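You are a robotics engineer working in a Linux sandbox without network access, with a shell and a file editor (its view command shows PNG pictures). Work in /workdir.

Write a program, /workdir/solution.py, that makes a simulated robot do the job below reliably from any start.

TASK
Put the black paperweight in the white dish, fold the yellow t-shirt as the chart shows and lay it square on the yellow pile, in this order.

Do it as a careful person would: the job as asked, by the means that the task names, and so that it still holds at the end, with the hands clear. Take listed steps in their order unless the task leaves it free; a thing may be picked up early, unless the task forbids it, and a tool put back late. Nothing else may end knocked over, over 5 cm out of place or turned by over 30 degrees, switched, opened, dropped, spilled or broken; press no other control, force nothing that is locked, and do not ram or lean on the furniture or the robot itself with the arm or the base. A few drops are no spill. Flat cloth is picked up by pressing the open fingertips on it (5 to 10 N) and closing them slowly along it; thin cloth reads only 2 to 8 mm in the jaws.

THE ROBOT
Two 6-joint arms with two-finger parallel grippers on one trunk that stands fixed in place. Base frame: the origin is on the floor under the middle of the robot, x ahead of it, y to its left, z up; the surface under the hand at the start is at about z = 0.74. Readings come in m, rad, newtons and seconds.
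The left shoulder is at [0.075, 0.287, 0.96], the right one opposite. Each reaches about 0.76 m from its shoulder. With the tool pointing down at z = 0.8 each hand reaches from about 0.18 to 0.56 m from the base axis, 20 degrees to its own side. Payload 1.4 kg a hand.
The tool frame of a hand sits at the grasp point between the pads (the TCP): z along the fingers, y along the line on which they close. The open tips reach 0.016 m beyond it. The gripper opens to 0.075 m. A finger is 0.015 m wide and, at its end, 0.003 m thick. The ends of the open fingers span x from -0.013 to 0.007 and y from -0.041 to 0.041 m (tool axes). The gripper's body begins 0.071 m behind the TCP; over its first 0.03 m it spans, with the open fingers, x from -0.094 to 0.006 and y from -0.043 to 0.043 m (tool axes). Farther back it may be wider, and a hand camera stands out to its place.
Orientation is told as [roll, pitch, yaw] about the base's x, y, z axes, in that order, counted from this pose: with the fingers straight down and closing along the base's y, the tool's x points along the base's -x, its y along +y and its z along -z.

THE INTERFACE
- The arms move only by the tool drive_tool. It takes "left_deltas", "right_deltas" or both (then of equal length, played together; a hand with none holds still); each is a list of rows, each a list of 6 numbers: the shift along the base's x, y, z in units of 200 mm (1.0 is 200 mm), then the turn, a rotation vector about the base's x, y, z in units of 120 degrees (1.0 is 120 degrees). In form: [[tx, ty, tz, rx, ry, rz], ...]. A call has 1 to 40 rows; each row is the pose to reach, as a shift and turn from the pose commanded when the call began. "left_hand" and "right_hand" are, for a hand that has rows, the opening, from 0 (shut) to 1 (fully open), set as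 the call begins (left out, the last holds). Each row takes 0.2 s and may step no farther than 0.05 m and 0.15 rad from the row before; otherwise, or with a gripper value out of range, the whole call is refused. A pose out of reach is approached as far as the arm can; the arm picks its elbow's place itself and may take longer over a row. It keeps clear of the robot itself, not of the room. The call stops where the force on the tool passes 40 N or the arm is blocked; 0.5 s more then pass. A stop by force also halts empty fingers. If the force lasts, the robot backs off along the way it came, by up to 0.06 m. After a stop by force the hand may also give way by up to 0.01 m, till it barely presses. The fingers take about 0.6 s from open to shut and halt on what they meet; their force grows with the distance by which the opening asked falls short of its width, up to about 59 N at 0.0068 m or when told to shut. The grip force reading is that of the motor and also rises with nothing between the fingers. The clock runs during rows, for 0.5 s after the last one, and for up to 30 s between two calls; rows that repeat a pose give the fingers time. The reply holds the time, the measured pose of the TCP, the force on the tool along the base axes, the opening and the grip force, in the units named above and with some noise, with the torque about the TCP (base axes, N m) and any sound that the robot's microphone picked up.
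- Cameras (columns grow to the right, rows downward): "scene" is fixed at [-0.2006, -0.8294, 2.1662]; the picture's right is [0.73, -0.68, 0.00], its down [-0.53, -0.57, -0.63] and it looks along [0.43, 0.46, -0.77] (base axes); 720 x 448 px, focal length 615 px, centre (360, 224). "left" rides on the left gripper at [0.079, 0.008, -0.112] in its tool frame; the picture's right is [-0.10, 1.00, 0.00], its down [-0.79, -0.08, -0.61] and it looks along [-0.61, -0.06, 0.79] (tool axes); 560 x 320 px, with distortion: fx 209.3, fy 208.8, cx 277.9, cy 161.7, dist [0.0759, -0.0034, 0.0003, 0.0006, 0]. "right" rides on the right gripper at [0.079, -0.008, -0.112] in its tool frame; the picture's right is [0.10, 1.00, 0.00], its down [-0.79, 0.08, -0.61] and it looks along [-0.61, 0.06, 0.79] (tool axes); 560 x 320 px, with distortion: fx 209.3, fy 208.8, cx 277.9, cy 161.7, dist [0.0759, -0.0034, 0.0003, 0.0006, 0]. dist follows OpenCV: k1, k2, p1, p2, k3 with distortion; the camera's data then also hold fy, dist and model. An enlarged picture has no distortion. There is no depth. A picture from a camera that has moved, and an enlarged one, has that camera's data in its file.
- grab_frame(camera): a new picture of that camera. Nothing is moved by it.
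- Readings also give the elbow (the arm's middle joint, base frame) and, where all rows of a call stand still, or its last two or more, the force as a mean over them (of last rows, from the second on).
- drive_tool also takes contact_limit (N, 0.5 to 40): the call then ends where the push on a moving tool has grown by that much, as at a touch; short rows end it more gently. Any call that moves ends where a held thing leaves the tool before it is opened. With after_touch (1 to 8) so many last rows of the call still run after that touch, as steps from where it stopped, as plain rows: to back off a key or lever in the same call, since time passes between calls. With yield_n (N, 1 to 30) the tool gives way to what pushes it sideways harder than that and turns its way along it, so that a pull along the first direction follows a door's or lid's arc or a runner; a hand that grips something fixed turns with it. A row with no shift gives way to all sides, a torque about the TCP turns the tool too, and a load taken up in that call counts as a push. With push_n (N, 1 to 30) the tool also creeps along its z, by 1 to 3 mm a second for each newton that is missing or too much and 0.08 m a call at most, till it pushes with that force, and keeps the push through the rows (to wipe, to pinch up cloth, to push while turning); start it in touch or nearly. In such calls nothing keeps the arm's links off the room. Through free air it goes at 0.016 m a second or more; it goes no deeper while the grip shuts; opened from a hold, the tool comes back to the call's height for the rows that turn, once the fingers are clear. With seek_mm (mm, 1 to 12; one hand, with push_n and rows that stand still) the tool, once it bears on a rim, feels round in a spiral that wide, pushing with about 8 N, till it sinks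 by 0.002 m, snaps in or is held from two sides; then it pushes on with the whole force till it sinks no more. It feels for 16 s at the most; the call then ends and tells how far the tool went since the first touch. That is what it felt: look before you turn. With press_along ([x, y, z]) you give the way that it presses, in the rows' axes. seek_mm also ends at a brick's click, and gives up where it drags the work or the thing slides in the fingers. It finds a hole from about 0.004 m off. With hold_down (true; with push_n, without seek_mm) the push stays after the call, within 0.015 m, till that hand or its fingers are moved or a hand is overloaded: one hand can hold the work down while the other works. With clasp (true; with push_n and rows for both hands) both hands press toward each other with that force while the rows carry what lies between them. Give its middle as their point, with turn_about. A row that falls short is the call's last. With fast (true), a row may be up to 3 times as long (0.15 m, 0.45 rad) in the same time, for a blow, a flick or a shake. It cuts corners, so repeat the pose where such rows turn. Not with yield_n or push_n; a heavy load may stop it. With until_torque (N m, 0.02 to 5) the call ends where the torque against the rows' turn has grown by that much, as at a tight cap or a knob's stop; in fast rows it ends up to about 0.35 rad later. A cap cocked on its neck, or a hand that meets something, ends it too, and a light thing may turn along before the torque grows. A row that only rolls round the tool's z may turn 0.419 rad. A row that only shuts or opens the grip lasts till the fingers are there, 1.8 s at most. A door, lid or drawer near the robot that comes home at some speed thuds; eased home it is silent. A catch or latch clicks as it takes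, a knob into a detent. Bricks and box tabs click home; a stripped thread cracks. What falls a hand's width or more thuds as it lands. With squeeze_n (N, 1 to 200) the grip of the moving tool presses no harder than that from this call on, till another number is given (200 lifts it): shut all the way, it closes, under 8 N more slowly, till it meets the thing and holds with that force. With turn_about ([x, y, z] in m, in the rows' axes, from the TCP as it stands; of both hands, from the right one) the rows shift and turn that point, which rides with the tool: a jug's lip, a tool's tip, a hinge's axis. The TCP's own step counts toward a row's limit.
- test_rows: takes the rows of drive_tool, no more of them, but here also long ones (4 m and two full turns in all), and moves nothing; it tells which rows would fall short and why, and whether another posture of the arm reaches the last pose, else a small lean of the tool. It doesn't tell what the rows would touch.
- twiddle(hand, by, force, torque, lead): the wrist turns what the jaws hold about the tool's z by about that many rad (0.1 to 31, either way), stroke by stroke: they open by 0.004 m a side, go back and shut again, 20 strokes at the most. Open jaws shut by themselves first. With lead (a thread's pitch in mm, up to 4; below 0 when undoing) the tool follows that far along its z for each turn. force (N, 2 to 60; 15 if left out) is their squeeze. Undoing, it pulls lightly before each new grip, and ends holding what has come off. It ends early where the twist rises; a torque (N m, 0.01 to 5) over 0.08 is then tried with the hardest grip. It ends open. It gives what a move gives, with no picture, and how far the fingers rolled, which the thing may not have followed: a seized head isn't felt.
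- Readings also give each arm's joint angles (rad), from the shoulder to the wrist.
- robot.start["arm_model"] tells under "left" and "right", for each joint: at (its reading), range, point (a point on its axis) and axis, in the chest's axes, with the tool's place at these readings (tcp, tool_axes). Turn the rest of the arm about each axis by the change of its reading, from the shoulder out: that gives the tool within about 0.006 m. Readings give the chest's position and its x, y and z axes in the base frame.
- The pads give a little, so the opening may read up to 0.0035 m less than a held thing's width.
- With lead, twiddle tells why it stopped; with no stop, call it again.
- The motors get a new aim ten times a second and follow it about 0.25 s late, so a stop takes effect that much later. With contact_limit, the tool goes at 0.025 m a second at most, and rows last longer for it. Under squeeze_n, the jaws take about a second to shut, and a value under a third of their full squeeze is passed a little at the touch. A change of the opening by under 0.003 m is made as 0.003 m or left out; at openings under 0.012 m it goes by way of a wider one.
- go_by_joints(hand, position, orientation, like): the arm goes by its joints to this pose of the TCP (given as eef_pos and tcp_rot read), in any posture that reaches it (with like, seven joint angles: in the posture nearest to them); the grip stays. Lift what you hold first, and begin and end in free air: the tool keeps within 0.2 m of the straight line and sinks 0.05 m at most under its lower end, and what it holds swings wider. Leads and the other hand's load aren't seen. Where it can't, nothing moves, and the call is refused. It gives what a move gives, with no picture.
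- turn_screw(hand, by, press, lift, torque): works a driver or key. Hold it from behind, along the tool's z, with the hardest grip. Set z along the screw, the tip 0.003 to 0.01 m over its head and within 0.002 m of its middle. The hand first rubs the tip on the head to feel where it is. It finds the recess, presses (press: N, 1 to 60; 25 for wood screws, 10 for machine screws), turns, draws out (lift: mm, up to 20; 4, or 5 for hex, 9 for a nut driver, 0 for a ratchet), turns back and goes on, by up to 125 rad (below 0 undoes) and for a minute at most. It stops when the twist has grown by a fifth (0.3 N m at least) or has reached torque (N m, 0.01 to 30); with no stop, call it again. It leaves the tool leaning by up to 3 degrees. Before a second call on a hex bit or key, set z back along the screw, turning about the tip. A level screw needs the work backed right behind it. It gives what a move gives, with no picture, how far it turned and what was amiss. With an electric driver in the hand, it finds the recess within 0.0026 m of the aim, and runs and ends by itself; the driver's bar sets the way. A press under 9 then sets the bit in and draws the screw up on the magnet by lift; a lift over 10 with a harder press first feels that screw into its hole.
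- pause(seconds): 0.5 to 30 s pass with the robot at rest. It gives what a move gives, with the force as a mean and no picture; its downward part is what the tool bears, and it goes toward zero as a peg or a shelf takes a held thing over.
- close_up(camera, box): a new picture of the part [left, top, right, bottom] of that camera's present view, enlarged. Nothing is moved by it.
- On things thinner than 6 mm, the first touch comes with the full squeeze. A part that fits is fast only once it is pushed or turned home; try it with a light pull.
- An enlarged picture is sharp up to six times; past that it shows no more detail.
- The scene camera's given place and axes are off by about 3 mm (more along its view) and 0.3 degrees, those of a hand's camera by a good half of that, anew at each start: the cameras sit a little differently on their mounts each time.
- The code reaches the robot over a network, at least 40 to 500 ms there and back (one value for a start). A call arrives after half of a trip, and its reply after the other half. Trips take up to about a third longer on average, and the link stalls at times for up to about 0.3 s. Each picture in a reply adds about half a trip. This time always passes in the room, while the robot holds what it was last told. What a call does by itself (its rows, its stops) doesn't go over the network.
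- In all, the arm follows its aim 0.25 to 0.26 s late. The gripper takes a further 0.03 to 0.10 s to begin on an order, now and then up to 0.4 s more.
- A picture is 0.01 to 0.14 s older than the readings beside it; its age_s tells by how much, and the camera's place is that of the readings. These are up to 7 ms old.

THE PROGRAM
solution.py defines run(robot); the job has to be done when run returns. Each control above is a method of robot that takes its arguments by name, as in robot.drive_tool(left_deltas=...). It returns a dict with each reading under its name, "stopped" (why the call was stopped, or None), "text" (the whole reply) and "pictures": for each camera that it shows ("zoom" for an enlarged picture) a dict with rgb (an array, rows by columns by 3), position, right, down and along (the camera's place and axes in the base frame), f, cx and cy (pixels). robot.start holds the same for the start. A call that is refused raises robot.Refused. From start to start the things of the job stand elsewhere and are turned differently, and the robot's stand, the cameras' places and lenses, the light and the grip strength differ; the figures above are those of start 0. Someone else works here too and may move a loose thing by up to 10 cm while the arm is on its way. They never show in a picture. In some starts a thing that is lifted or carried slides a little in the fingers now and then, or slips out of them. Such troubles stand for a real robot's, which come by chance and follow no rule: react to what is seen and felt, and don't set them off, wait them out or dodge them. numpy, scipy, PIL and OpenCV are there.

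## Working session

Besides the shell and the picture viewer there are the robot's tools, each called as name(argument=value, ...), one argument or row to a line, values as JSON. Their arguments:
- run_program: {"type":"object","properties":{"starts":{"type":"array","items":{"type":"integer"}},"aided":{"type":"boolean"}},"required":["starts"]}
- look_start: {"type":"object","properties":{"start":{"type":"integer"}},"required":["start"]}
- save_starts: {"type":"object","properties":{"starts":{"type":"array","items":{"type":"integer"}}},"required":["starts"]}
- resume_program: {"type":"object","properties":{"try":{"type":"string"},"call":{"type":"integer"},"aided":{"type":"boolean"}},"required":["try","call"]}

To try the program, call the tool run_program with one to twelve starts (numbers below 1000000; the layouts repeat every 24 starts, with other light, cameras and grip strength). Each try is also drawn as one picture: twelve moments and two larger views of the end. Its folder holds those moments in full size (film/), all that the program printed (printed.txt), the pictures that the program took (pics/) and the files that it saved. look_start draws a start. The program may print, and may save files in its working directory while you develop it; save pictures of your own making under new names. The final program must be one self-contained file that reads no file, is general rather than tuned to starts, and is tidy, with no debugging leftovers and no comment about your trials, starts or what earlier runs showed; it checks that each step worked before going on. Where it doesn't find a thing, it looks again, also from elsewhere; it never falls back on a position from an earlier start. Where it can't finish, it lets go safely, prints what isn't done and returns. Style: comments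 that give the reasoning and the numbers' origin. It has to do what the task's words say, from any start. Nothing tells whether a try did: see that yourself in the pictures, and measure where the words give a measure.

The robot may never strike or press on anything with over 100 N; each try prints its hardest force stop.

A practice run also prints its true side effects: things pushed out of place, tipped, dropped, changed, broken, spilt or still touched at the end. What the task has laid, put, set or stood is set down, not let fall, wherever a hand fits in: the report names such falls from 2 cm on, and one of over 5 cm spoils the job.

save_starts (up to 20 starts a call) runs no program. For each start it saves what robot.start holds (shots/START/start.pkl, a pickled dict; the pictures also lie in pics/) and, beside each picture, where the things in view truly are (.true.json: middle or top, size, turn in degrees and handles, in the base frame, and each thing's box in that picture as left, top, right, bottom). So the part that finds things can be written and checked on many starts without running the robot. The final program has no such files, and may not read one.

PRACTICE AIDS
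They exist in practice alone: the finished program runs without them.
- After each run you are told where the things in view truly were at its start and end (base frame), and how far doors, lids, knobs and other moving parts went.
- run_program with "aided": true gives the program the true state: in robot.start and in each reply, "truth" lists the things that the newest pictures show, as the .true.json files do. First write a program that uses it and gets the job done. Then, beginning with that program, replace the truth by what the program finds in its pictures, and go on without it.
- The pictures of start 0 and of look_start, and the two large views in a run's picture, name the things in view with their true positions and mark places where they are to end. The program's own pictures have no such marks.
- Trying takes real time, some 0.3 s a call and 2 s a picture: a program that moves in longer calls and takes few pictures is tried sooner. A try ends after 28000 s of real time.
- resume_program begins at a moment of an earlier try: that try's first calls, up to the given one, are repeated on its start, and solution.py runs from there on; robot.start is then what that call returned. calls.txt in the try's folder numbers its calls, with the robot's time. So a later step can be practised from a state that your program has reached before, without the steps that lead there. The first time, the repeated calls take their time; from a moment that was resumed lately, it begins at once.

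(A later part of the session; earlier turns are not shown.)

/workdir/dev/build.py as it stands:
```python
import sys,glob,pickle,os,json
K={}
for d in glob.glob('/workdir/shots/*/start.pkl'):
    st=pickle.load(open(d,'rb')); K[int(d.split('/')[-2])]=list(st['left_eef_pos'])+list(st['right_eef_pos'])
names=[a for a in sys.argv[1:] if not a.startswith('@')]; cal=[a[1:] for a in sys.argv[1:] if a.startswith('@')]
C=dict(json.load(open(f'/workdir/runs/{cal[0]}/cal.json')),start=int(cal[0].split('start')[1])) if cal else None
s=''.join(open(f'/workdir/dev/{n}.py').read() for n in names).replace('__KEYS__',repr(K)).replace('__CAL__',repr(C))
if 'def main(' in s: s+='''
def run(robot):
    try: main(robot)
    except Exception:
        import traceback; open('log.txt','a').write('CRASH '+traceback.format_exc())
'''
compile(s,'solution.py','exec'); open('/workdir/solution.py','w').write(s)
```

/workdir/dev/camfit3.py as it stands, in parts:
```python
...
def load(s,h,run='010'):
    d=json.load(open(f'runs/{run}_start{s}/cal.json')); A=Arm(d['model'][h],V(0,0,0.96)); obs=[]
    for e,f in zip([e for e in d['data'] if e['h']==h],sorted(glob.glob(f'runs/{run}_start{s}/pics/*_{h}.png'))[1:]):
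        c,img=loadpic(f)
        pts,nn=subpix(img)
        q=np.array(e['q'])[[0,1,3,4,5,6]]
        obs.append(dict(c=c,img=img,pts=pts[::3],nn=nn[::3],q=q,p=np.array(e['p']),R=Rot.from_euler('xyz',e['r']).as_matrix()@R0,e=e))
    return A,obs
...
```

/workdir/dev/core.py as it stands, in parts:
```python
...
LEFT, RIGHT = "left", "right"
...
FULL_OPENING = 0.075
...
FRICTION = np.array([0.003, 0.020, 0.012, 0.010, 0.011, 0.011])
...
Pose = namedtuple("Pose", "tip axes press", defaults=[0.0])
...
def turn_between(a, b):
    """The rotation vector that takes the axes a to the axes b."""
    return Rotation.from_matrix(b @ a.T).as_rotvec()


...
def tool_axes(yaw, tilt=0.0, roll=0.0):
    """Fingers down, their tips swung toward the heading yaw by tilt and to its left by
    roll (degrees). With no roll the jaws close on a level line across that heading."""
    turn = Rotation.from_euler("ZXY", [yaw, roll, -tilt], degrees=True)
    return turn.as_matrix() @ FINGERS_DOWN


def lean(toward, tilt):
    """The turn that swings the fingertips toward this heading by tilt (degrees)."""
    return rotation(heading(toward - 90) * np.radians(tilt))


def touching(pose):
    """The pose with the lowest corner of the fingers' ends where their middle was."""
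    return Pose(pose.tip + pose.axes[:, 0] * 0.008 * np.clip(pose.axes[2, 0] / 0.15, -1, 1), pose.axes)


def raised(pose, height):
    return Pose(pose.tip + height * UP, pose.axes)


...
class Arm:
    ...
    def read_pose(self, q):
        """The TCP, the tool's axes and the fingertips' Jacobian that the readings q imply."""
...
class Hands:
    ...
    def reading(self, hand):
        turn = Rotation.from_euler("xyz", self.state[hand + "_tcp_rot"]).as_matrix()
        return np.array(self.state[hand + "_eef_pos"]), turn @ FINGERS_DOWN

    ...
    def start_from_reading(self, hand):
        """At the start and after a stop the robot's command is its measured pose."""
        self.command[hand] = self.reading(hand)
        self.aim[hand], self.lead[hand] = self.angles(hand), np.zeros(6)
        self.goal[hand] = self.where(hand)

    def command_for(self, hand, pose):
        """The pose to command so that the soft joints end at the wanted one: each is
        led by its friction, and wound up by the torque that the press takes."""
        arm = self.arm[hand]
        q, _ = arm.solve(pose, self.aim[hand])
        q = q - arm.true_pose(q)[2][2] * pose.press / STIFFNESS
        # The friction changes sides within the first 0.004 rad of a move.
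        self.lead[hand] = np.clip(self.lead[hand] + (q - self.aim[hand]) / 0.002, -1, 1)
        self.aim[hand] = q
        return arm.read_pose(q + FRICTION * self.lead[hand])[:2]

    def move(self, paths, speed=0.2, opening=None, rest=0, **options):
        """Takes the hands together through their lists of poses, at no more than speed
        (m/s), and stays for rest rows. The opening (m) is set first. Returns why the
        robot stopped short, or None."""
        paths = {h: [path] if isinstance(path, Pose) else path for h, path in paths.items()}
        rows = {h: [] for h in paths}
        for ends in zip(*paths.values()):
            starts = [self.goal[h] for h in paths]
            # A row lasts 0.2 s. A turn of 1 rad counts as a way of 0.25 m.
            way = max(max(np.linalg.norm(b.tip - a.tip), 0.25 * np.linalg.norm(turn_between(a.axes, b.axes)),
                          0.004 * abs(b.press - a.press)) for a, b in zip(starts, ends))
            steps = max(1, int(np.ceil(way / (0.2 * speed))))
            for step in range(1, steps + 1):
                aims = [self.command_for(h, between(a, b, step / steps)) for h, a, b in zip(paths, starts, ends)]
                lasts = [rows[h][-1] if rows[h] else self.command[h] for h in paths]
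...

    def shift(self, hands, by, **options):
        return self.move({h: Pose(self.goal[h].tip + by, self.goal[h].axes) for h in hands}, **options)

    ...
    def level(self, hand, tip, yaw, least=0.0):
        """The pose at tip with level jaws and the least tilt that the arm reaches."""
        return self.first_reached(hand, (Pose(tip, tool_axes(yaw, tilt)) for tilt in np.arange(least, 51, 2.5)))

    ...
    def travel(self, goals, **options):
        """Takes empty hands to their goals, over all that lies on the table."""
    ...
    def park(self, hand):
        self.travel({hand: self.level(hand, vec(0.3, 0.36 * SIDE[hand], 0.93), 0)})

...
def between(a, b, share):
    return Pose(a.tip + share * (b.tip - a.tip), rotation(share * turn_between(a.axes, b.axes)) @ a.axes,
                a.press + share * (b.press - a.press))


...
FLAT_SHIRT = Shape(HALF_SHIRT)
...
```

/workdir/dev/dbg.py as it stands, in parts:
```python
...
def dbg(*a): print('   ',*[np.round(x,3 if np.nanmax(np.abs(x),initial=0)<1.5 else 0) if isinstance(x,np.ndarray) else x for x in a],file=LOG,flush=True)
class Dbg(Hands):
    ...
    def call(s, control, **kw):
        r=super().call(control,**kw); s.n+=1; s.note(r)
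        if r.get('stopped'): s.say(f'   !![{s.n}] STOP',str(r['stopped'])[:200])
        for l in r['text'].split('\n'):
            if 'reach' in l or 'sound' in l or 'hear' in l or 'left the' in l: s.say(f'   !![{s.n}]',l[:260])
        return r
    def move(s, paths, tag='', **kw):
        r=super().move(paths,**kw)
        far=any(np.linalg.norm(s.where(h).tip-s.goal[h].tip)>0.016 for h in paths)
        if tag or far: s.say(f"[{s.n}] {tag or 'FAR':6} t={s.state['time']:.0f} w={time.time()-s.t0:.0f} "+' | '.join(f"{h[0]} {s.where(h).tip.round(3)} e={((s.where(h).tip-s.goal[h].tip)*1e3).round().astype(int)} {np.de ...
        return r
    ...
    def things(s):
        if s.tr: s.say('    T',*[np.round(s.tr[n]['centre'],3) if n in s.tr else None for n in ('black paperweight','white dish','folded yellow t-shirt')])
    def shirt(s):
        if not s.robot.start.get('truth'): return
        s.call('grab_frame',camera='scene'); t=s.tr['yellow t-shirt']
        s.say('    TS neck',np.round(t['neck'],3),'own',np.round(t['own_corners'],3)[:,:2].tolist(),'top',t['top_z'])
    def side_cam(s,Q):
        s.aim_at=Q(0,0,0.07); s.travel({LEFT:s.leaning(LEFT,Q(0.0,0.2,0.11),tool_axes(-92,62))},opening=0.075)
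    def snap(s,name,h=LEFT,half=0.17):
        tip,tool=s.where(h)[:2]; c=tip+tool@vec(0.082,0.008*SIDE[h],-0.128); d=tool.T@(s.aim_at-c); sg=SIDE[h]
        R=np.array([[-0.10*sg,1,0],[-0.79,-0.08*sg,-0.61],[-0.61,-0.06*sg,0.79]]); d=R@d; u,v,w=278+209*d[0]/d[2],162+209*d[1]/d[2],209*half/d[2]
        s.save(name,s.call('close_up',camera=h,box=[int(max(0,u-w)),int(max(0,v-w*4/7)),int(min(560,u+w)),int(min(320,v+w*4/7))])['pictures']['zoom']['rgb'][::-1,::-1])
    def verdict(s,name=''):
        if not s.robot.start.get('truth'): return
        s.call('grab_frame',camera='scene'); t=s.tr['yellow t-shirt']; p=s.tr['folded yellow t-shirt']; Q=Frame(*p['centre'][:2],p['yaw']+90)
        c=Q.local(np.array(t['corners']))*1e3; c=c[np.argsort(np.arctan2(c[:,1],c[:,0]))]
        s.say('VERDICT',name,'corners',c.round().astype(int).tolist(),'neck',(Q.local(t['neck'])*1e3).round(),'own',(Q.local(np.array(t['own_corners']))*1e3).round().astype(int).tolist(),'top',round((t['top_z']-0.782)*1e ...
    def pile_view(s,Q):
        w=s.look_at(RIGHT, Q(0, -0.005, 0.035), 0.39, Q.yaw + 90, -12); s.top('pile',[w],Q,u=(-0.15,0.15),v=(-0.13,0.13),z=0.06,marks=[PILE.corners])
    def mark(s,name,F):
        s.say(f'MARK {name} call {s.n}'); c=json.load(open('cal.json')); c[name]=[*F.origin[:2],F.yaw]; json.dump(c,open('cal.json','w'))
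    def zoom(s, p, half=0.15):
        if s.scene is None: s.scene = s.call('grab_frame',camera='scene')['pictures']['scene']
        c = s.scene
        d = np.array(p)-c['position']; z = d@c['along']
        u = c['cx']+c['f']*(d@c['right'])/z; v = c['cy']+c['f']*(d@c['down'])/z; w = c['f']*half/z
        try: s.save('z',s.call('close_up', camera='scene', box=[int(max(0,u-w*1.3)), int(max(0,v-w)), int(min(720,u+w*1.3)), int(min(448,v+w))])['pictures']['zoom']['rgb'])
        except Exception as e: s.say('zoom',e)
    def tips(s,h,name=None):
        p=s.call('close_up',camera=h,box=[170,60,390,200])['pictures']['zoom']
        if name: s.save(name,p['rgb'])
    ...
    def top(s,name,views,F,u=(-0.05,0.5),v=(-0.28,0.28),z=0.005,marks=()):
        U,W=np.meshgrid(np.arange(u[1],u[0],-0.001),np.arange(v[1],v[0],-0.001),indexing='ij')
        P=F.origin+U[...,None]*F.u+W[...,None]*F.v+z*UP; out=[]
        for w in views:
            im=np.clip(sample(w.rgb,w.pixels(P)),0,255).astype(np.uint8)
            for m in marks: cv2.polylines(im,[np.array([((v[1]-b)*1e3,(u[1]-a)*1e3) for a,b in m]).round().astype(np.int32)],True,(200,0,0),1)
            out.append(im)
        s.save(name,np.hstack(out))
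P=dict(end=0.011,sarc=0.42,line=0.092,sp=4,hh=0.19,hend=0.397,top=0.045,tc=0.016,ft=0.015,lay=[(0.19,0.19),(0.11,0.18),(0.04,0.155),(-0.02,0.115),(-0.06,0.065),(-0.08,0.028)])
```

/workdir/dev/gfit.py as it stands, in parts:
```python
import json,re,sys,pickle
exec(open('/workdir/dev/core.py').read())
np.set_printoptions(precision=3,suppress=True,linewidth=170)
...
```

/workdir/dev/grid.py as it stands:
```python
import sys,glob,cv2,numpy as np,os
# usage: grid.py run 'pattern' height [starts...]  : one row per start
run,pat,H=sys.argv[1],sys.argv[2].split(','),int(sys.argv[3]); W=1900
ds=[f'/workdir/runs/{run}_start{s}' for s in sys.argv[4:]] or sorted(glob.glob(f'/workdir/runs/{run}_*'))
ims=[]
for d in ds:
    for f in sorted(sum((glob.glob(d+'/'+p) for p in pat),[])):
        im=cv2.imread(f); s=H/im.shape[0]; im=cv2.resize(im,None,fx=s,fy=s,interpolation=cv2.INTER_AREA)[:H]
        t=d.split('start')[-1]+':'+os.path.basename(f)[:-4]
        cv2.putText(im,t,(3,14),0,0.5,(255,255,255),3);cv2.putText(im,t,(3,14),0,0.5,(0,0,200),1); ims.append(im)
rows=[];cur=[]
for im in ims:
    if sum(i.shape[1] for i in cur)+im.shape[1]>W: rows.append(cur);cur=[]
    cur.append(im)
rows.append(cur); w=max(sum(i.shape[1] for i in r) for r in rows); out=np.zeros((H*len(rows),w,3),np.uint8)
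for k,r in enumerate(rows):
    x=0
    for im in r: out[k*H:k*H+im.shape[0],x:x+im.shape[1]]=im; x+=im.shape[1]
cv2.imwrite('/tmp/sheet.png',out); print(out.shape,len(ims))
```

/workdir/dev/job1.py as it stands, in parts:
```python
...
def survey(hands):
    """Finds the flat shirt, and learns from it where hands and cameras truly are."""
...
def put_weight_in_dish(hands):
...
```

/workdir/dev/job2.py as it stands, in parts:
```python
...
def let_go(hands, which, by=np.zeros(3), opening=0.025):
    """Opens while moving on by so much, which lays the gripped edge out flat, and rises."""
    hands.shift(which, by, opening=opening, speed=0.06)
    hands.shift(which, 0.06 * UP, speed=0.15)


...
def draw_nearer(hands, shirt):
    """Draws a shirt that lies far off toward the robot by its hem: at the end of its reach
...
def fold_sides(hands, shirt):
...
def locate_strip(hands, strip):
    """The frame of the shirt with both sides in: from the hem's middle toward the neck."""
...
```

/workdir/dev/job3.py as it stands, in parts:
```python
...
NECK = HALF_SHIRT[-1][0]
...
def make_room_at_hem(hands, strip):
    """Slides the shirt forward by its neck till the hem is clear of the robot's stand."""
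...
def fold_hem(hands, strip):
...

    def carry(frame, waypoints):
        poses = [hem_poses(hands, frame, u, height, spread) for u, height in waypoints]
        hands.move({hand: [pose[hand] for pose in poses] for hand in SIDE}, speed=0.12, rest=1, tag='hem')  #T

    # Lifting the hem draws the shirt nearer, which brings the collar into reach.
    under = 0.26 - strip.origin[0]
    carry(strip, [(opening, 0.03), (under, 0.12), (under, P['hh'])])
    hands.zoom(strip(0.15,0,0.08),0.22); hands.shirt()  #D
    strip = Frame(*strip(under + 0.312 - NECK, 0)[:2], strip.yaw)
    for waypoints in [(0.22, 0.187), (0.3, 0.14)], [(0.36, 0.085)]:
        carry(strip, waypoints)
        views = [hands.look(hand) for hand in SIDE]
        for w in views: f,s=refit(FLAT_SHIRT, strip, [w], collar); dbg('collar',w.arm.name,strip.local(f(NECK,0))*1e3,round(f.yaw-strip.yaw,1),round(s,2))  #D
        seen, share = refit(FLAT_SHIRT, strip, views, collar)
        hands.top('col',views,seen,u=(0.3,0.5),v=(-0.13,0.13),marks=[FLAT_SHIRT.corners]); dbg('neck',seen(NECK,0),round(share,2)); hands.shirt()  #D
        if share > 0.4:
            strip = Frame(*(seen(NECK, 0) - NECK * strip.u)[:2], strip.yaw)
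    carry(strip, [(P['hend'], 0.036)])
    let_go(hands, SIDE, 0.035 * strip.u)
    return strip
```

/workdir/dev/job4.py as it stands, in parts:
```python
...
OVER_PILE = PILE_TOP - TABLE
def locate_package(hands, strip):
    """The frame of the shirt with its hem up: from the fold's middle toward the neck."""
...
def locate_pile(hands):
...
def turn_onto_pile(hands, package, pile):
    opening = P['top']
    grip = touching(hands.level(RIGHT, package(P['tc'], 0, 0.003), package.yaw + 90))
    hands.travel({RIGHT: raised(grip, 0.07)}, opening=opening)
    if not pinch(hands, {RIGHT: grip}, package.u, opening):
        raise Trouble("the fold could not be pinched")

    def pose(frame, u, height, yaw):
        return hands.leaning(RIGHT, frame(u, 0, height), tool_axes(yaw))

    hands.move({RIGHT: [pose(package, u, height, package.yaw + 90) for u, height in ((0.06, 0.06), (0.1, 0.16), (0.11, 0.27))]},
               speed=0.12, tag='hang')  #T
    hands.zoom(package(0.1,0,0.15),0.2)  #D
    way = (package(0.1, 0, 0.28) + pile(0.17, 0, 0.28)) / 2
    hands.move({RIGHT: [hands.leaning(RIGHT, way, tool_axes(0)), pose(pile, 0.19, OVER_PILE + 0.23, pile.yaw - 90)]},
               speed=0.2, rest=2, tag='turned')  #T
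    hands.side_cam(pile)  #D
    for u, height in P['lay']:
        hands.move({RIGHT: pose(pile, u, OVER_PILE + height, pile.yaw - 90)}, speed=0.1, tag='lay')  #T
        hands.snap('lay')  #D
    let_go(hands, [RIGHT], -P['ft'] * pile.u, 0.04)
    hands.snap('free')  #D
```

```bash
cd /workdir; python3 - <<'EOF'
s=open('/workdir/dev/core.py').read()
a=s.index('        rows = {h: [] for h in paths}\n'); b=s.index('    def shift(')
s=s[:a]+'''        commands = []
        for ends in zip(*paths.values()):
            starts = [self.goal[h] for h in paths]
            # A row lasts 0.2 s. A turn of 1 rad counts as a way of 0.25 m.
            way = max(max(np.linalg.norm(b.tip - a.tip), 0.25 * np.linalg.norm(turn_between(a.axes, b.axes)),
                          0.004 * abs(b.press - a.press)) for a, b in zip(starts, ends))
            steps = max(1, int(np.ceil(way / (0.2 * speed))))
            commands += [{h: self.command_for(h, between(a, b, (i + 1) / steps)) for h, a, b in zip(paths, starts, ends)}
                         for i in range(steps)]
            self.goal.update(zip(paths, ends))
        commands += commands[-1:] * rest
        if opening is not None:
            options.update({hand + "_hand": opening / FULL_OPENING for hand in paths})
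        while commands:
            reply = self.call("drive_tool", **self.next_rows(commands), **options)
            if reply["stopped"]:
                for hand in paths:
                    self.start_from_reading(hand)
                return reply["stopped"]
            for hand in paths:
                if hand + " hand out of reach" in reply["text"]:
                    # The robot now counts from the pose that it got to instead.
                    angles = self.angles(hand) + FRICTION * self.lead[hand]
                    self.command[hand] = Pose(*self.arm[hand].read_pose(angles)[:2])
        return None

    def next_rows(self, commands):
        """Takes the rows of one call from the commands: up to 40, of 0.05 m and 0.15 rad at most."""
        origin = {hand: self.command[hand] for hand in commands[0]}
        rows = {hand + "_deltas": [] for hand in origin}
        for _ in range(40):
            if not commands:
                break
            steps = [(self.command[hand], command) for hand, command in commands[0].items()]
            parts = np.ceil(max(max(np.linalg.norm(b.tip - a.tip) / 0.049,
                                    np.linalg.norm(turn_between(a.axes, b.axes)) / 0.147, 1) for a, b in steps))
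            for (hand, start), (a, b) in zip(origin.items(), steps):
                row = self.command[hand] = between(a, b, 1 / parts)
                rows[hand + "_deltas"].append(
                    np.r_[(row.tip - start.tip) / 0.2, turn_between(start.axes, row.axes) / np.radians(120)].tolist())
            if parts == 1:
                commands.pop(0)
        return rows

'''+s[b:]
s=s.replace("self.command[hand] = self.reading(hand)","self.command[hand] = Pose(*self.reading(hand))")
s=s.replace("return arm.read_pose(q + FRICTION * self.lead[hand])[:2]","return Pose(*arm.read_pose(q + FRICTION * self.lead[hand])[:2])")
open('/workdir/dev/core.py','w').write(s)

s=open('/workdir/dev/job4.py').read()
a=s.index("    hands.side_cam(pile)")
s=s[:a]+'''    hands.side_cam(pile)  #D
    hands.move({RIGHT: [pose(pile, u, OVER_PILE + height, pile.yaw - 90) for u, height in P['lay']]}, speed=P.get('ls',0.1), tag='lay')  #T
    hands.snap('lay',half=0.15)  #D
    let_go(hands, [RIGHT], -P['ft'] * pile.u, 0.04)
    hands.snap('free',half=0.15)  #D


def smooth(hands, pile):
    """Spreads the chest with opening fingers, and pats down the fold's springy corners."""
    pose = touching(hands.level(RIGHT, pile(0.055, 0, OVER_PILE + 0.012), pile.yaw))
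    hands.travel({RIGHT: raised(pose, 0.05)}, opening=0.015)
    hands.move({RIGHT: pose._replace(press=1)}, speed=0.06)
    hands.move({RIGHT: pose._replace(press=1)}, opening=0.06, rest=2)
    hands.move({RIGHT: raised(pose, 0.05)}, speed=0.1)
    hands.verdict('spread')  #D
    for v in 0.07, -0.07:
        tip = pile(-0.085, v, OVER_PILE + 0.012)
        # Near the robot's stand, the wrist has to stay ahead of the tips.
        pose = Pose(tip, lean(180, np.clip((0.235 - tip[0]) * 400, 0, 15)) @ tool_axes(pile.yaw - 90))
        hands.travel({RIGHT: raised(pose, 0.05)}, opening=0.02)
        hands.move({RIGHT: [pose._replace(press=8), raised(pose, 0.05)]}, speed=0.06)
'''
open('/workdir/dev/job4.py','w').write(s)
s=open('/workdir/dev/dbg.py').read()
s=s.replace("hend=0.397","hend=0.392").replace("ft=0.015,lay=[(0.19,0.19),(0.11,0.18),(0.04,0.155),(-0.02,0.115),(-0.06,0.065),(-0.08,0.028)]","ft=0.02,lay=[(0.19,0.2),(0.15,0.175),(0.09,0.145),(0.03,0.11),(-0.035,0.062),(-0.08,0.028)]")
open('/workdir/dev/dbg.py','w').write(s)
s=open('/workdir/dev/job3.py').read()
s=s.replace("    hands.zoom(strip(0.15,0,0.08),0.22); hands.shirt()  #D\n","").replace("hands.top('col',views,seen,u=(0.3,0.5),v=(-0.13,0.13),marks=[FLAT_SHIRT.corners]); dbg('neck',seen(NECK,0),round(share,2)); hands.shirt()  #D","dbg('neck',seen(NECK,0),round(share,2))  #D")
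open('/workdir/dev/job3.py','w').write(s)
EOF
cat > dev/e25.py <<'EOF'

def main(robot):
    b=Dbg(robot); S=survey(b); b.park(LEFT); put_weight_in_dish(b); b.things(); b.mark('shirt',S)
    S=draw_nearer(b,S); b.mark('shirt',S); S=fold_sides(b,S); S=locate_strip(b,S); S=make_room_at_hem(b,S); b.shirt(); b.mark('strip',S)
    S=fold_hem(b,S); b.shirt(); b.park(RIGHT); F=locate_package(b,S); b.park(LEFT); Q=locate_pile(b); b.mark('pack',F); b.mark('pile',Q)
    turn_onto_pile(b,F,Q); b.verdict('laid'); b.pile_view(Q); b.mark('laid',Q)
    smooth(b,Q); b.verdict('end'); b.snap('end',half=0.15); b.pile_view(Q); b.mark('done',Q)
EOF
python3 dev/build.py core see dbg job1 job2 job3 job4 e25
```

```text
(no output)
```

run_program(
  starts=[5,2,3,4],
  aided=true,
)

```text
start 5: the program ran to its end; ended at 122 s after 74 calls; force stops 0; side effects: none; picture: runs/038_start5/film.png
truly, at the start (base frame, m): black paperweight middle [0.389, -0.257, 0.794], turned -89.0 degrees; tee dish top [0.652, -0.187, 0.744], turned -100.0 degrees; yellow t-shirt middle [0.512, 0.146, 0.742], its own corners (two of the hem, then the upper outer ends) [[0.28, -0.02, 0.742], [0.281, 0.313, 0.742], [0.628, 0.398, 0.743], [0.626, -0.107, 0.743]], the middle of its top edge [0.715, 0.145, 0.742], 100% lying open; folded yellow t-shirt middle [0.407, -0.259, 0.771], turned -88.0 degrees; folded yellow t-shirt middle [0.405, -0.255, 0.75], turned -90.0 degrees
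truly, at the end (base frame, m): black paperweight middle [0.648, -0.19, 0.756], turned -87.0 degrees; tee dish top [0.652, -0.187, 0.744], turned -100.0 degrees; yellow t-shirt middle [0.468, 0.153, 0.747], its own corners (two of the hem, then the upper outer ends) [[0.242, 0.073, 0.747], [0.24, 0.223, 0.746], [0.585, 0.112, 0.764], [0.572, 0.181, 0.757]], the middle of its top edge [0.665, 0.165, 0.742], 55% lying open; folded yellow t-shirt middle [0.407, -0.259, 0.771], turned -88.0 degrees; folded yellow t-shirt middle [0.405, -0.255, 0.75], turned -90.0 degrees; tote lid middle [0.545, -0.725, 0.886], turned 180.0 degrees; white dish middle [0.652, -0.187, 0.748], turned -100.0 degrees

start 2: the program ran to its end; ended at 144 s after 88 calls; force stops 0; side effects: none; picture: runs/038_start2/film.png
truly, at the start (base frame, m): black paperweight middle [0.296, -0.272, 0.794], turned -87.0 degrees; tee dish top [0.536, -0.19, 0.744], turned -103.0 degrees; yellow t-shirt middle [0.41, 0.156, 0.742], its own corners (two of the hem, then the upper outer ends) [[0.175, -0.005, 0.742], [0.183, 0.328, 0.742], [0.531, 0.405, 0.743], [0.519, -0.099, 0.743]], the middle of its top edge [0.613, 0.151, 0.742], 100% lying open; folded yellow t-shirt middle [0.314, -0.274, 0.771], turned -86.0 degrees; tote lid middle [0.445, -0.725, 0.886], turned 180.0 degrees; folded yellow t-shirt middle [0.315, -0.269, 0.75], turned -89.0 degrees; storage tote middle [0.445, -0.725, 0.737], turned 180.0 degrees; white dish middle [0.536, -0.19, 0.748], turned -103.0 degrees
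truly, at the end (base frame, m): black paperweight middle [0.533, -0.189, 0.756], turned -77.0 degrees; tee dish top [0.536, -0.19, 0.744], turned -103.0 degrees; yellow t-shirt middle [0.404, 0.143, 0.747], its own corners (two of the hem, then the upper outer ends) [[0.175, 0.051, 0.757], [0.187, 0.255, 0.747], [0.514, 0.109, 0.768], [0.505, 0.128, 0.751]], the middle of its top edge [0.591, 0.136, 0.75], 59% lying open; folded yellow t-shirt middle [0.314, -0.274, 0.771], turned -86.0 degrees; folded yellow t-shirt middle [0.315, -0.269, 0.75], turned -89.0 degrees; white dish middle [0.536, -0.19, 0.748], turned -103.0 degrees; tote lid middle [0.445, -0.725, 0.886], turned 180.0 degrees

start 3: the program ran to its end; ended at 304 s after 152 calls; force stops 0; side effects: none; picture: runs/038_start3/film.png
truly, at the start (base frame, m): black paperweight middle [0.343, -0.277, 0.794], turned -95.0 degrees; tee dish top [0.623, -0.18, 0.744], turned -86.0 degrees; yellow t-shirt middle [0.441, 0.171, 0.742], its own corners (two of the hem, then the upper outer ends) [[0.206, 0.01, 0.742], [0.214, 0.342, 0.742], [0.562, 0.42, 0.743], [0.55, -0.084, 0.743]], the middle of its top edge [0.644, 0.166, 0.742], 100% lying open; folded yellow t-shirt middle [0.36, -0.282, 0.771], turned -94.0 degrees; folded yellow t-shirt middle [0.359, -0.282, 0.75], turned -96.0 degrees; white dish middle [0.623, -0.18, 0.748], turned -86.0 degrees; folding chart middle [0.8, -0.22, 0.873], turned -90.0 degrees
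truly, at the end (base frame, m): black paperweight middle [0.616, -0.179, 0.756], turned -87.0 degrees; tee dish top [0.624, -0.179, 0.744], turned -86.0 degrees; yellow t-shirt middle [0.388, -0.269, 0.797], its own corners (two of the hem, then the upper outer ends) [[0.447, -0.193, 0.782], [0.476, -0.29, 0.774], [0.516, -0.303, 0.748], [0.438, -0.244, 0.786]], the middle of its top edge [0.478, -0.25, 0.78], 26% lying open; folded yellow t-shirt middle [0.36, -0.282, 0.771], turned -94.0 degrees; folded yellow t-shirt middle [0.359, -0.282, 0.75], turned -96.0 degrees; white dish middle [0.624, -0.179, 0.748], turned -86.0 degrees; folding chart middle [0.8, -0.22, 0.873], turned -90.0 degrees

start 4: the program ran to its end; ended at 248 s after 121 calls; force stops 0; side effects: none; picture: runs/038_start4/film.png
truly, at the start (base frame, m): black paperweight middle [0.335, -0.295, 0.794], turned -90.0 degrees; tee dish top [0.564, -0.333, 0.744], turned -71.0 degrees; yellow t-shirt middle [0.447, 0.089, 0.742], its own corners (two of the hem, then the upper outer ends) [[0.217, -0.08, 0.742], [0.214, 0.253, 0.742], [0.56, 0.342, 0.743], [0.564, -0.163, 0.743]], the middle of its top edge [0.65, 0.091, 0.742], 100% lying open; folded yellow t-shirt middle [0.353, -0.298, 0.771], turned -89.0 degrees; folded yellow t-shirt middle [0.352, -0.295, 0.75], turned -91.0 degrees; white dish middle [0.564, -0.333, 0.748], turned -71.0 degrees; folding chart middle [0.762, -0.267, 0.873], turned -91.0 degrees
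truly, at the end (base frame, m): black paperweight middle [0.559, -0.33, 0.756], turned -93.0 degrees; tee dish top [0.564, -0.333, 0.744], turned -71.0 degrees; yellow t-shirt middle [0.348, -0.293, 0.796], its own corners (two of the hem, then the upper outer ends) [[0.454, -0.222, 0.782], [0.438, -0.347, 0.791], [0.398, -0.24, 0.793], [0.394, -0.301, 0.797]], the middle of its top edge [0.448, -0.316, 0.783], 27% lying open; folded yellow t-shirt middle [0.353, -0.298, 0.771], turned -89.0 degrees; folded yellow t-shirt middle [0.352, -0.295, 0.75], turned -91.0 degrees; white dish middle [0.564, -0.333, 0.748], turned -71.0 degrees; folding chart middle [0.762, -0.267, 0.873], turned -91.0 degrees
```

```bash
cd /workdir; for s in 5 2 3 4; do echo "== $s"; grep -v "\] low\|\] press\|\] hem \|collar \|  dish \|  weight \|  pile \|grip \|carry \|put  \|    T \[" runs/038_start$s/log.txt | cut -c1-200 | tail -n 32; done
```

```text
== 5
shirt [-0.2  6.9 -0.8] [237, 210, 257, 315, 211, 255, 239, 283]
MARK shirt call 33
[35] slid   t=58 w=91 l [0.281 0.271 0.795] e=[ 4 -1  1] 1d F=[ 0  1 -1] o=75.0 | r [0.276 0.034 0.791] e=[ 3 -1 -2] 1d F=[ 0 -1 -1] o=75.0
    nearer [11.  1.] 0.2 0.76
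    TS neck [0.673 0.145 0.742] own [[0.238, -0.019], [0.24, 0.313], [0.587, 0.398], [0.584, -0.107]] top 0.747
MARK shirt call 41
    sleeve left 1.0 [ 3. -9.] -0.6
    along 0.035 tilt 40.0
[49] pinch  t=79 w=149 l [ 0.569 -0.086  0.751] e=[-2 -5  5] 1d F=[ 3 -2  7] o=3.1
[50] over   t=83 w=185 l [0.582 0.182 0.759] e=[-1  0  3] 1d F=[ 2 -1  0] o=2.8
    right edge [108. 105. 104. 100.  97.  93.  89.  88.] 0.64
    sleeve left 0.85 [ 7. -0.] -0.8
    along 0.035 tilt 8.0
[65] pinch  t=108 w=270 l [0.556 0.387 0.744] e=[-5  9  2] 2d F=[-3  1 11] o=3.7
[66] over   t=112 w=303 l [0.577 0.13  0.763] e=[1 1 4] 1d F=[-3  2  1] o=3.4
    strip [106. 103.  96.  92.  91.  91.  92.  nan] [108.  nan 105. 102.  99.  97.  94.  92.] [214.  nan 201. 194. 190. 188. 186.  nan] 1.0 nan
    strip [nan nan nan nan nan nan nan nan] [107. 105. 104. 101.  98.  95.  92.  90.] [nan nan nan nan nan nan nan nan] 0.73 -0.012
    strip [107. 103.  96.  93.  92.  92.  93.  97.] [ nan  nan 105. 102.  98.  96.  94.  92.] [ nan  nan 201. 195. 190. 188. 187. 188.] 1.0 nan
CRASH Traceback (most recent call last):
  File "solution.py", line 1215, in run
    try: main(robot)
         ~~~~^^^^^^^
  File "solution.py", line 1209, in main
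    S=draw_nearer(b,S); b.mark('shirt',S); S=fold_sides(b,S); S=locate_strip(b,S); S=make_room_at_hem(b,S); b.shirt(); b.mark('strip',S)
                                                                ~~~~~~~~~~~~^^^^^
  File "solution.py", line 1053, in locate_strip
    raise Trouble("the shirt was not found with its sides folded in")
<run_path>.Trouble: the shirt was not found with its sides folded in
== 2
shirt [-1.8 -0.3  0.3] [162, 180, 253, 295, 205, 171, 151, 219]
   !![25] STOP stopped in row 9 (right hand): the held thing left the tool; the commanded pose is now the measured one
   !![25] stopped in row 9 (right hand): the held thing left the tool; the commanded pose is now the measured one
MARK shirt call 46
MARK shirt call 46
    sleeve left 1.0 [-3. -5.] -0.2
    along 0.035 tilt 22.0
[54] pinch  t=88 w=142 l [ 0.494 -0.084  0.748] e=[ -8 -13   4] 2d F=[ 2 -4  8] o=0.0
    sleeve left 1.0 [-4. -8.] 0.0
    along 0.035 tilt 23.0
[63] pinch  t=100 w=197 l [ 0.502 -0.081  0.747] e=[-4 -5  3] 1d F=[-4  1 11] o=3.2
[64] over   t=104 w=235 l [0.509 0.179 0.75 ] e=[-8 -4 -3] 3d F=[ 5 -2  1] o=2.9
    right edge [139.  nan 125. 115. 105.  93.  83.  75.] 0.61
    sleeve left 0.77 [ 8. -3.] -2.4
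    along 0.035 tilt 0.0
[79] pinch  t=130 w=329 l [0.495 0.395 0.743] e=[-8  9  2] 3d F=[-3  1 10] o=2.9
[80] over   t=134 w=366 l [0.508 0.144 0.757] e=[-2  0  0] 1d F=[-5  2  3] o=2.9
    strip [ nan 109. 102.  94.  82.  69.  58.  46.] [138.  nan 139. 137. 137. 135.  nan 130.] [ nan  nan 241. 232. 219. 204.  nan 176.] 0.48 nan
    strip [nan nan nan nan nan nan nan nan] [139. 138. 139. 138. 137. 134. 133. 129.] [nan nan nan nan nan nan nan nan] 0.55 nan
    strip [115. 109. 102.  95.  82.  70.  58.  47.] [ nan  nan 140. 138. 137. 135.  nan  nan] [ nan  nan 242. 233. 219. 205.  nan  nan] 0.42 nan
CRASH Traceback (most recent call last):
  File "solution.py", line 1215, in run
    try: main(robot)
         ~~~~^^^^^^^
  File "solution.py", line 1209, in main
    S=draw_nearer(b,S); b.mark('shirt',S); S=fold_sides(b,S); S=locate_strip(b,S); S=make_room_at_hem(b,S); b.shirt(); b.mark('strip',S)
                                                                ~~~~~~~~~~~~^^^^^
  File "solution.py", line 1053, in locate_strip
    raise Trouble("the shirt was not found with its sides folded in")
<run_path>.Trouble: the shirt was not found with its sides folded in
== 3
[76] over   t=136 w=329 l [0.553 0.151 0.757] e=[-4  4 -2] 2d F=[3 0 1] o=3.8
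    strip [80. 82. 81. 79. 76. 72. 69. 66.] [118. 115. 110. 111. 109. 109. 111. 112.] [198. 197. 191. 189. 185. 181. 180. 178.] 0.99 -0.003
    neck [418.  -4.]
[82] slid   t=151 w=389 l [0.642 0.157 0.788] e=[-1 -2 -8] 1d F=[-1 -1 -2] o=74.9
    strip [nan 98. 96. 94. 91. 89. nan nan] [100.  97.  94.  95.  93.  92.  94.  94.] [ nan 195. 190. 189. 184. 181.  nan  nan] 1.0 0.01
    neck [427.  -6.]
[86] slid   t=165 w=417 l [0.639 0.155 0.785] e=[ -4  -1 -10] 1d F=[ 0  0 -1] o=74.9
    strip [nan 96. 95. 92. 90. 88. 86. nan] [100.  98.  96.  97.  95.  93.  94.  94.] [ nan 194. 191. 189. 185. 181. 180.  nan] 1.0 0.006
    neck [430.  -4.]
    TS neck [0.655 0.154 0.742] own [[0.216, 0.08], [0.239, 0.25], [0.572, 0.099], [0.567, 0.165]] top 0.769
MARK strip call 89
    hem left 0.006
    hem right -0.005
[97] pinch  t=183 w=492 l [0.26  0.226 0.749] e=[-3  2  4] 2d F=[-3  1 21] o=3.8 | r [0.241 0.089 0.748] e=[-6  0  3] 1d F=[-2 -3  9] o=2.2
    spread {'left': np.float64(0.07372235795455949), 'right': np.float64(-0.06958642727331067)}
    neck [0.576 0.151 0.74 ] 1.0
    neck [0.578 0.152 0.74 ] 1.0
    TS neck [0.579 0.155 0.742] own [[0.572, 0.092], [0.549, 0.244], [0.501, 0.099], [0.493, 0.167]] top 0.783
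    package [92. 91. nan nan nan] [97. 94. 91. 86. 86.] [188. 186.  nan  nan  nan] fold [230. 225. 225.] 0.99
    package [nan nan nan nan nan] [97. 94. 91. 87. 87.] [nan nan nan nan nan] fold [230. 225. 225.] 0.92
    package [92. 93. 94. 95. 95.] [97. 95. 91. 87. 87.] [190. 187. 185. 182. 182.] fold [229. 224. 226.] 1.0
MARK pack call 120
MARK pile call 120
[126] pinch  t=234 w=694 r [0.399 0.158 0.751] e=[-5  3  6] 3d F=[-5 -4  9] o=4.2
[127] hang   t=237 w=733 r [0.474 0.154 1.001] e=[-4  1 -9] 1d F=[ 0  0 -3] o=4.1
[130] turned t=248 w=816 r [ 0.544 -0.298  1.009] e=[-1  1 -3] 1d F=[-5  0 -3] o=3.9
[132] lay    t=258 w=893 r [ 0.277 -0.282  0.811] e=[1 0 1] 0d F=[ 2  2 -1] o=3.9
VERDICT laid corners [[13, -101], [155, 39], [-3, 107], [-105, 26]] neck [116.  39.] own [[81, 94], [116, 0], [159, -10], [74, 41]] top 61
MARK laid call 139
VERDICT spread corners [[13, -100], [152, 43], [-5, 108], [-105, 26]] neck [115.  40.] own [[81, 95], [116, 0], [157, -10], [75, 43]] top 57
VERDICT end corners [[13, -100], [152, 43], [-5, 108], [-108, 28]] neck [115.  40.] own [[81, 95], [116, 0], [157, -10], [75, 43]] top 52
MARK done call 152
== 4
    sleeve right 1.0 [ 3. -1.] -0.7
    along 0.035 tilt 7.0
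[41] pinch  t=70 w=121 r [ 0.543 -0.14   0.74 ] e=[-8 -5 -2] 1d F=[-6 -3  6] o=3.7
[42] over   t=74 w=159 r [0.56  0.117 0.762] e=[ 2 -4  3] 1d F=[-4 -4  2] o=3.4
    right edge [ 99.  95.  92.  90.  91.  92.  96. 100.] 0.85
    sleeve left 0.82 [1. 2.] 1.1
    along 0.035 tilt 0.0
[57] pinch  t=104 w=250 l [0.531 0.325 0.742] e=[-8  5  1] 2d F=[-5  1  8] o=3.7
[58] over   t=108 w=283 l [0.568 0.07  0.761] e=[-4  2  2] 1d F=[-2  2  1] o=3.7
    strip [79. 82. 84. 84. 84. 84. 86. nan] [ 97.  94.  94.  96.  98. 101. 106. 109.] [176. 175. 179. 180. 182. 184. 192.  nan] 1.0 -0.004
    neck [429.   6.]
    TS neck [0.658 0.107 0.742] own [[0.24, 0.002], [0.241, 0.154], [0.591, 0.044], [0.575, 0.1]] top 0.769
MARK strip call 63
    hem left 0.002
    hem right -0.0
[71] pinch  t=130 w=402 l [0.256 0.142 0.746] e=[-5  2  2] 2d F=[-3  2 15] o=4.0 | r [0.263 0.002 0.745] e=[-5 -3  1] 1d F=[-3 -2 11] o=4.0
    spread {'left': np.float64(0.07368732540241893), 'right': np.float64(-0.07251199346330842)}
    neck [0.578 0.099 0.74 ] 1.0
    neck [0.579 0.1   0.74 ] 1.0
    TS neck [0.578 0.101 0.742] own [[0.571, 0.045], [0.549, 0.167], [0.511, 0.04], [0.495, 0.095]] top 0.787
    package [84. 86. 88. 89. nan] [ 96.  96.  99. 101. 102.] [180. 183. 187. 190.  nan] fold [224. 221. 224.] 1.0
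MARK pack call 90
MARK pile call 90
[96] pinch  t=178 w=607 r [0.399 0.087 0.75 ] e=[-3  2  6] 3d F=[ 0  1 11] o=4.3
[97] hang   t=181 w=641 r [0.472 0.086 0.998] e=[ -5  -1 -12] 2d F=[-1  0 -1] o=4.7
[99] turned t=190 w=708 r [ 0.543 -0.297  1.009] e=[-1  1 -3] 1d F=[-6  1 -3] o=4.3
[101] lay    t=200 w=787 r [ 0.276 -0.308  0.811] e=[1 0 1] 1d F=[3 1 0] o=4.3
VERDICT laid corners [[-90, -74], [99, -75], [100, 92], [-95, 84]] neck [ 88. -25.] own [[102, 74], [85, -43], [48, 55], [41, -5]] top 51
MARK laid call 108
VERDICT spread corners [[-91, -74], [101, -78], [98, 96], [-96, 84]] neck [ 94. -21.] own [[102, 74], [85, -48], [46, 57], [41, -5]] top 50
VERDICT end corners [[-106, -79], [97, -86], [96, 98], [-96, 86]] neck [ 95. -20.] own [[102, 74], [84, -50], [46, 57], [41, -4]] top 38
MARK done call 121
```

```bash
cd /workdir; python3 dev/grid.py 038 '*near.png,*_a.png,*_b.png,*pk.png,*pile.png' 330
```

```text
(990, 1763, 3) 17
```

View /tmp/sheet.png

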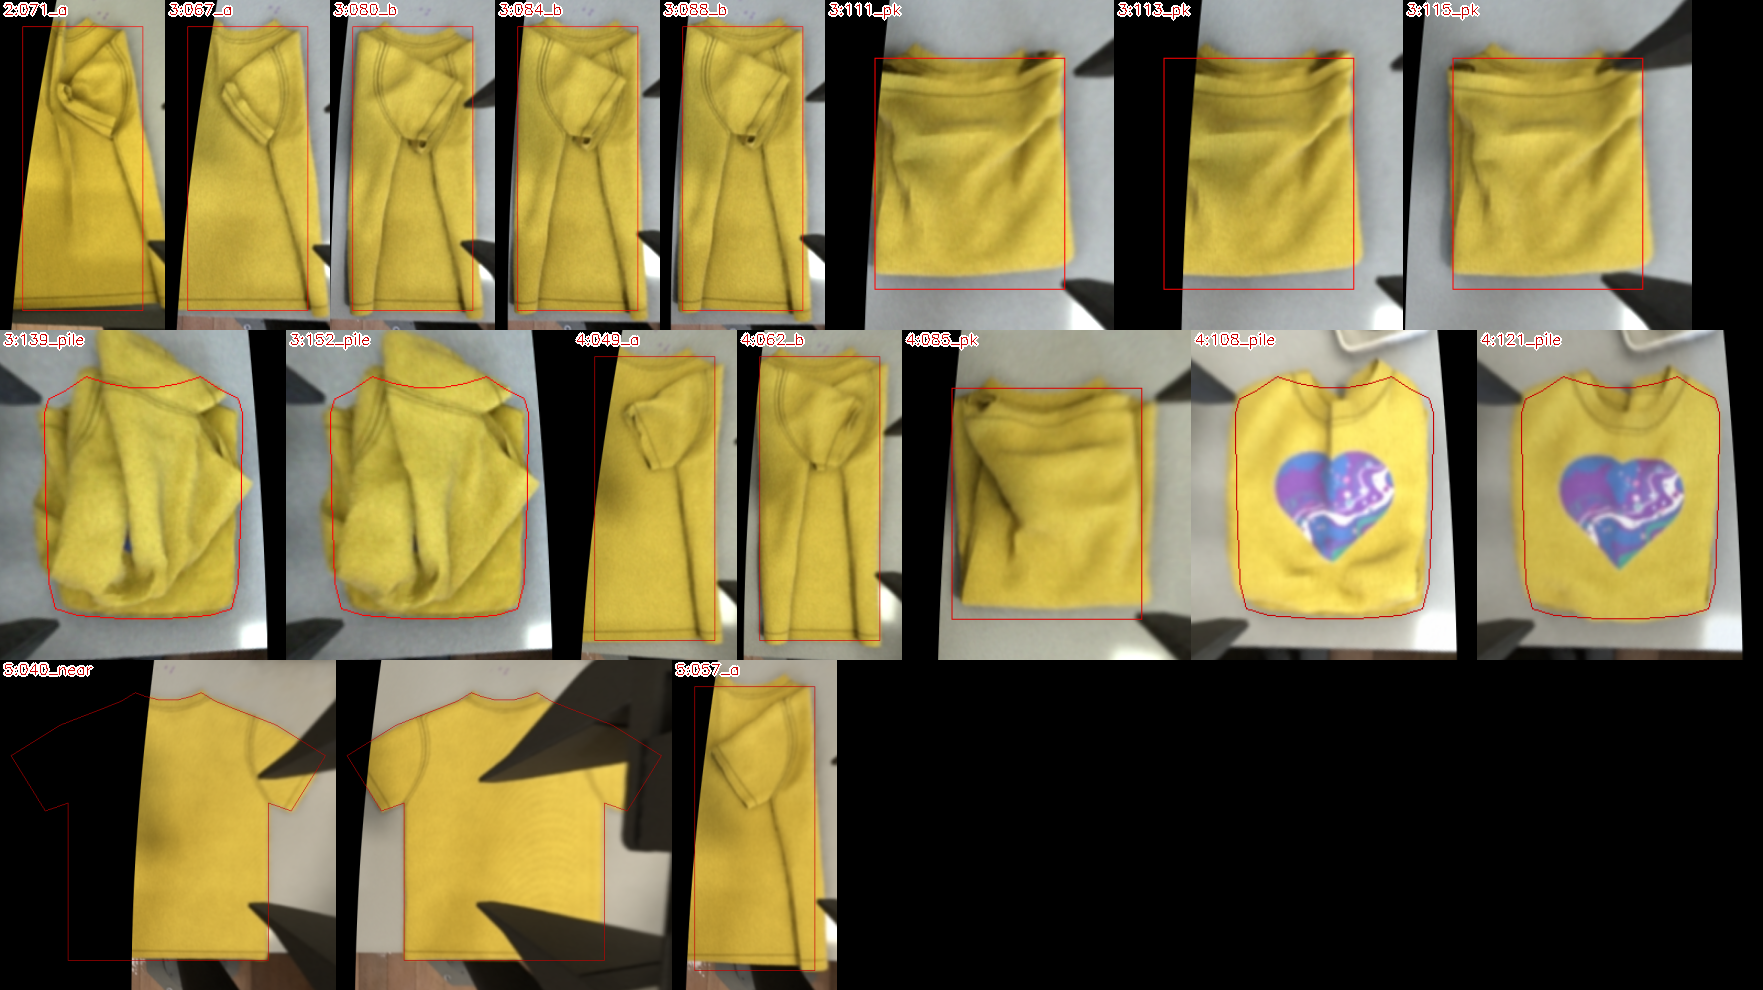

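```bash
cd /workdir; cat dev/off.py | head -45; python3 - <<'EOF'
import pickle
st=pickle.load(open('/workdir/shots/2/start.pkl','rb'))
import numpy as np
np.set_printoptions(precision=3,suppress=True)
m=st['arm_model']['right']
for k in m: print(k,np.array(m[k]).tolist())
EOF
```

```text
import sys,json,glob,pickle,time
sys.path.insert(0,'/workdir/dev')
from core import *
np.set_printoptions(precision=4, suppress=True, linewidth=170)
def truth(s,name):
    for c in ('scene','left','right'):
        r=[o for o in json.load(open(f'/workdir/shots/{s}/pics/000_{c}.true.json'))['things'] if o['name']==name]
        if r: return max(r,key=lambda o:o.get('centre',[0,0,0])[2])
def true_shirt(T):
    c=np.array(T['own_corners']); o=(c[0]+c[1])/2; return Frame(o[0],o[1],bearing((c[2]+c[3])/2-o))
def loadpic(f):
    c={k:(np.array(v) if isinstance(v,list) else v) for k,v in json.load(open(f[:-4]+'.json')).items()}; c['rgb']=cv2.imread(f)[...,::-1].copy(); return c
def views010(s):
    d=json.load(open(f'/workdir/runs/010_start{s}/cal.json')); V={}
    for h in SIDE:
        A=Arm(h,d['model'][h],vec(0,0,0.96)); V[h]=[]
        for e,f in zip([e for e in d['data'] if e['h']==h],sorted(glob.glob(f'/workdir/runs/010_start{s}/pics/*_{h}.png'))[1:]):
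            V[h].append(View(loadpic(f),A,np.array(e['q'])[A.joints],np.array(e['p']),Rotation.from_euler('xyz',e['r']).as_matrix()@FINGERS_DOWN))
    return V
def run_arms(d):
    c=json.load(open(f'{d}/cal.json')); A={h:Arm(h,c['model'][h],vec(0,0,0.96)) for h in SIDE}; return A,c
def view_from(d,f,h=None):
    """rebuild a View of a saved picture of run d"""
    h=h or f[:-4].split('_')[-1]; s=int(d.split('start')[-1]); A,c=run_arms(d); arm=A[h]
    p0=loadpic(f'{d}/pics/000_{h}.png'); pic=loadpic(f)
    tcp0,tool0,_=arm.read_pose(arm.zero); R=lambda p:np.c_[p['right'],p['down'],p['along']]
    tool=Rotation.from_matrix(R(pic)@(tool0.T@R(p0)).T).as_matrix(); tcp=pic['position']-tool@tool0.T@(p0['position']-tcp0)
    q,m=arm.solve(Pose(tcp+tool@TIP,tool),arm.mid); arm.error=np.array(c['error'][h])
    return View(pic,arm,q,tcp,tool),Frame(*c['S'])
def show_edges(w,F,shape=None,u=(-0.05,0.5),v=(-0.32,0.32),z=0.003,heights=SHIRT_HEIGHTS,extra=()):
    U,W=np.meshgrid(np.arange(u[1],u[0],-0.001),np.arange(v[1],v[0],-0.001),indexing='ij')
    im=np.clip(sample(w.rgb,w.pixels(F.origin+U[...,None]*F.u+W[...,None]*F.v+z*UP)),0,255).astype(np.uint8)[...,::-1].copy()
    px=lambda L:np.c_[(v[1]-L[:,1])*1e3,(u[1]-L[:,0])*1e3].round().astype(np.int32)
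    if shape is not None: cv2.polylines(im,[px(shape.corners)],True,(0,0,255),1)
    for G in extra: cv2.polylines(im,[px(F.local(np.array([G(*c) for c in shape.corners])))],True,(0,160,0),1)
    p,n,_=w.outline(*heights)
    for a,b_ in zip(px(F.local(p)),px(F.local(p+0.006*n))): cv2.line(im,tuple(map(int,a)),tuple(map(int,b_)),(255,0,0),1)
    return im

def load_view(f):
    d=pickle.load(open(f,'rb')); A=Arm(d['h'],d['model'],vec(0,0,0.96)); A.error=d['error'].copy(); w=View(d['pic'],A,d['q'],d['tcp'],d['tool']); w.truth=d['truth']; w.read=d['tcp'],d['tool']; return w
at [-0.67562, 0.08168, 0.0, 1.7113, 1.3446, 1.58232, -0.6634]
range [[-2.58309, 3.01942], [-1.53589, 2.05949], [0.0, 0.0], [0.03491, 3.05433], [-1.53589, 1.53589], [0.03491, 3.10669], [-2.05949, 2.05949]]
point [[0.06, -0.3, -0.0409], [0.0756, -0.3125, 0.0], [0.0756, -0.3125, 0.0], [0.0924, -0.326, 0.2631], [0.2892, -0.4837, 0.2676], [0.3202, -0.5086, 0.1938], [0.2893, -0.4843, 0.1583]]
axis [[0.0, 0.0, 1.0], [0.6254, 0.7803, 0.0], [0.0, 0.0, 0.0], [0.6254, 0.7803, 0.0], [0.6254, 0.7803, 0.0], [-0.7803, 0.6254, -0.004], [-0.0041, -0.0115, -0.9999]]
slides [False, False, False, False, False, False, False]
tcp [0.2448, -0.4853, 0.0275]
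tool_axes [[-0.9999, 0.0123, 0.0039], [0.0123, 0.9999, -0.0115], [-0.0041, -0.0115, -0.9999]]
```

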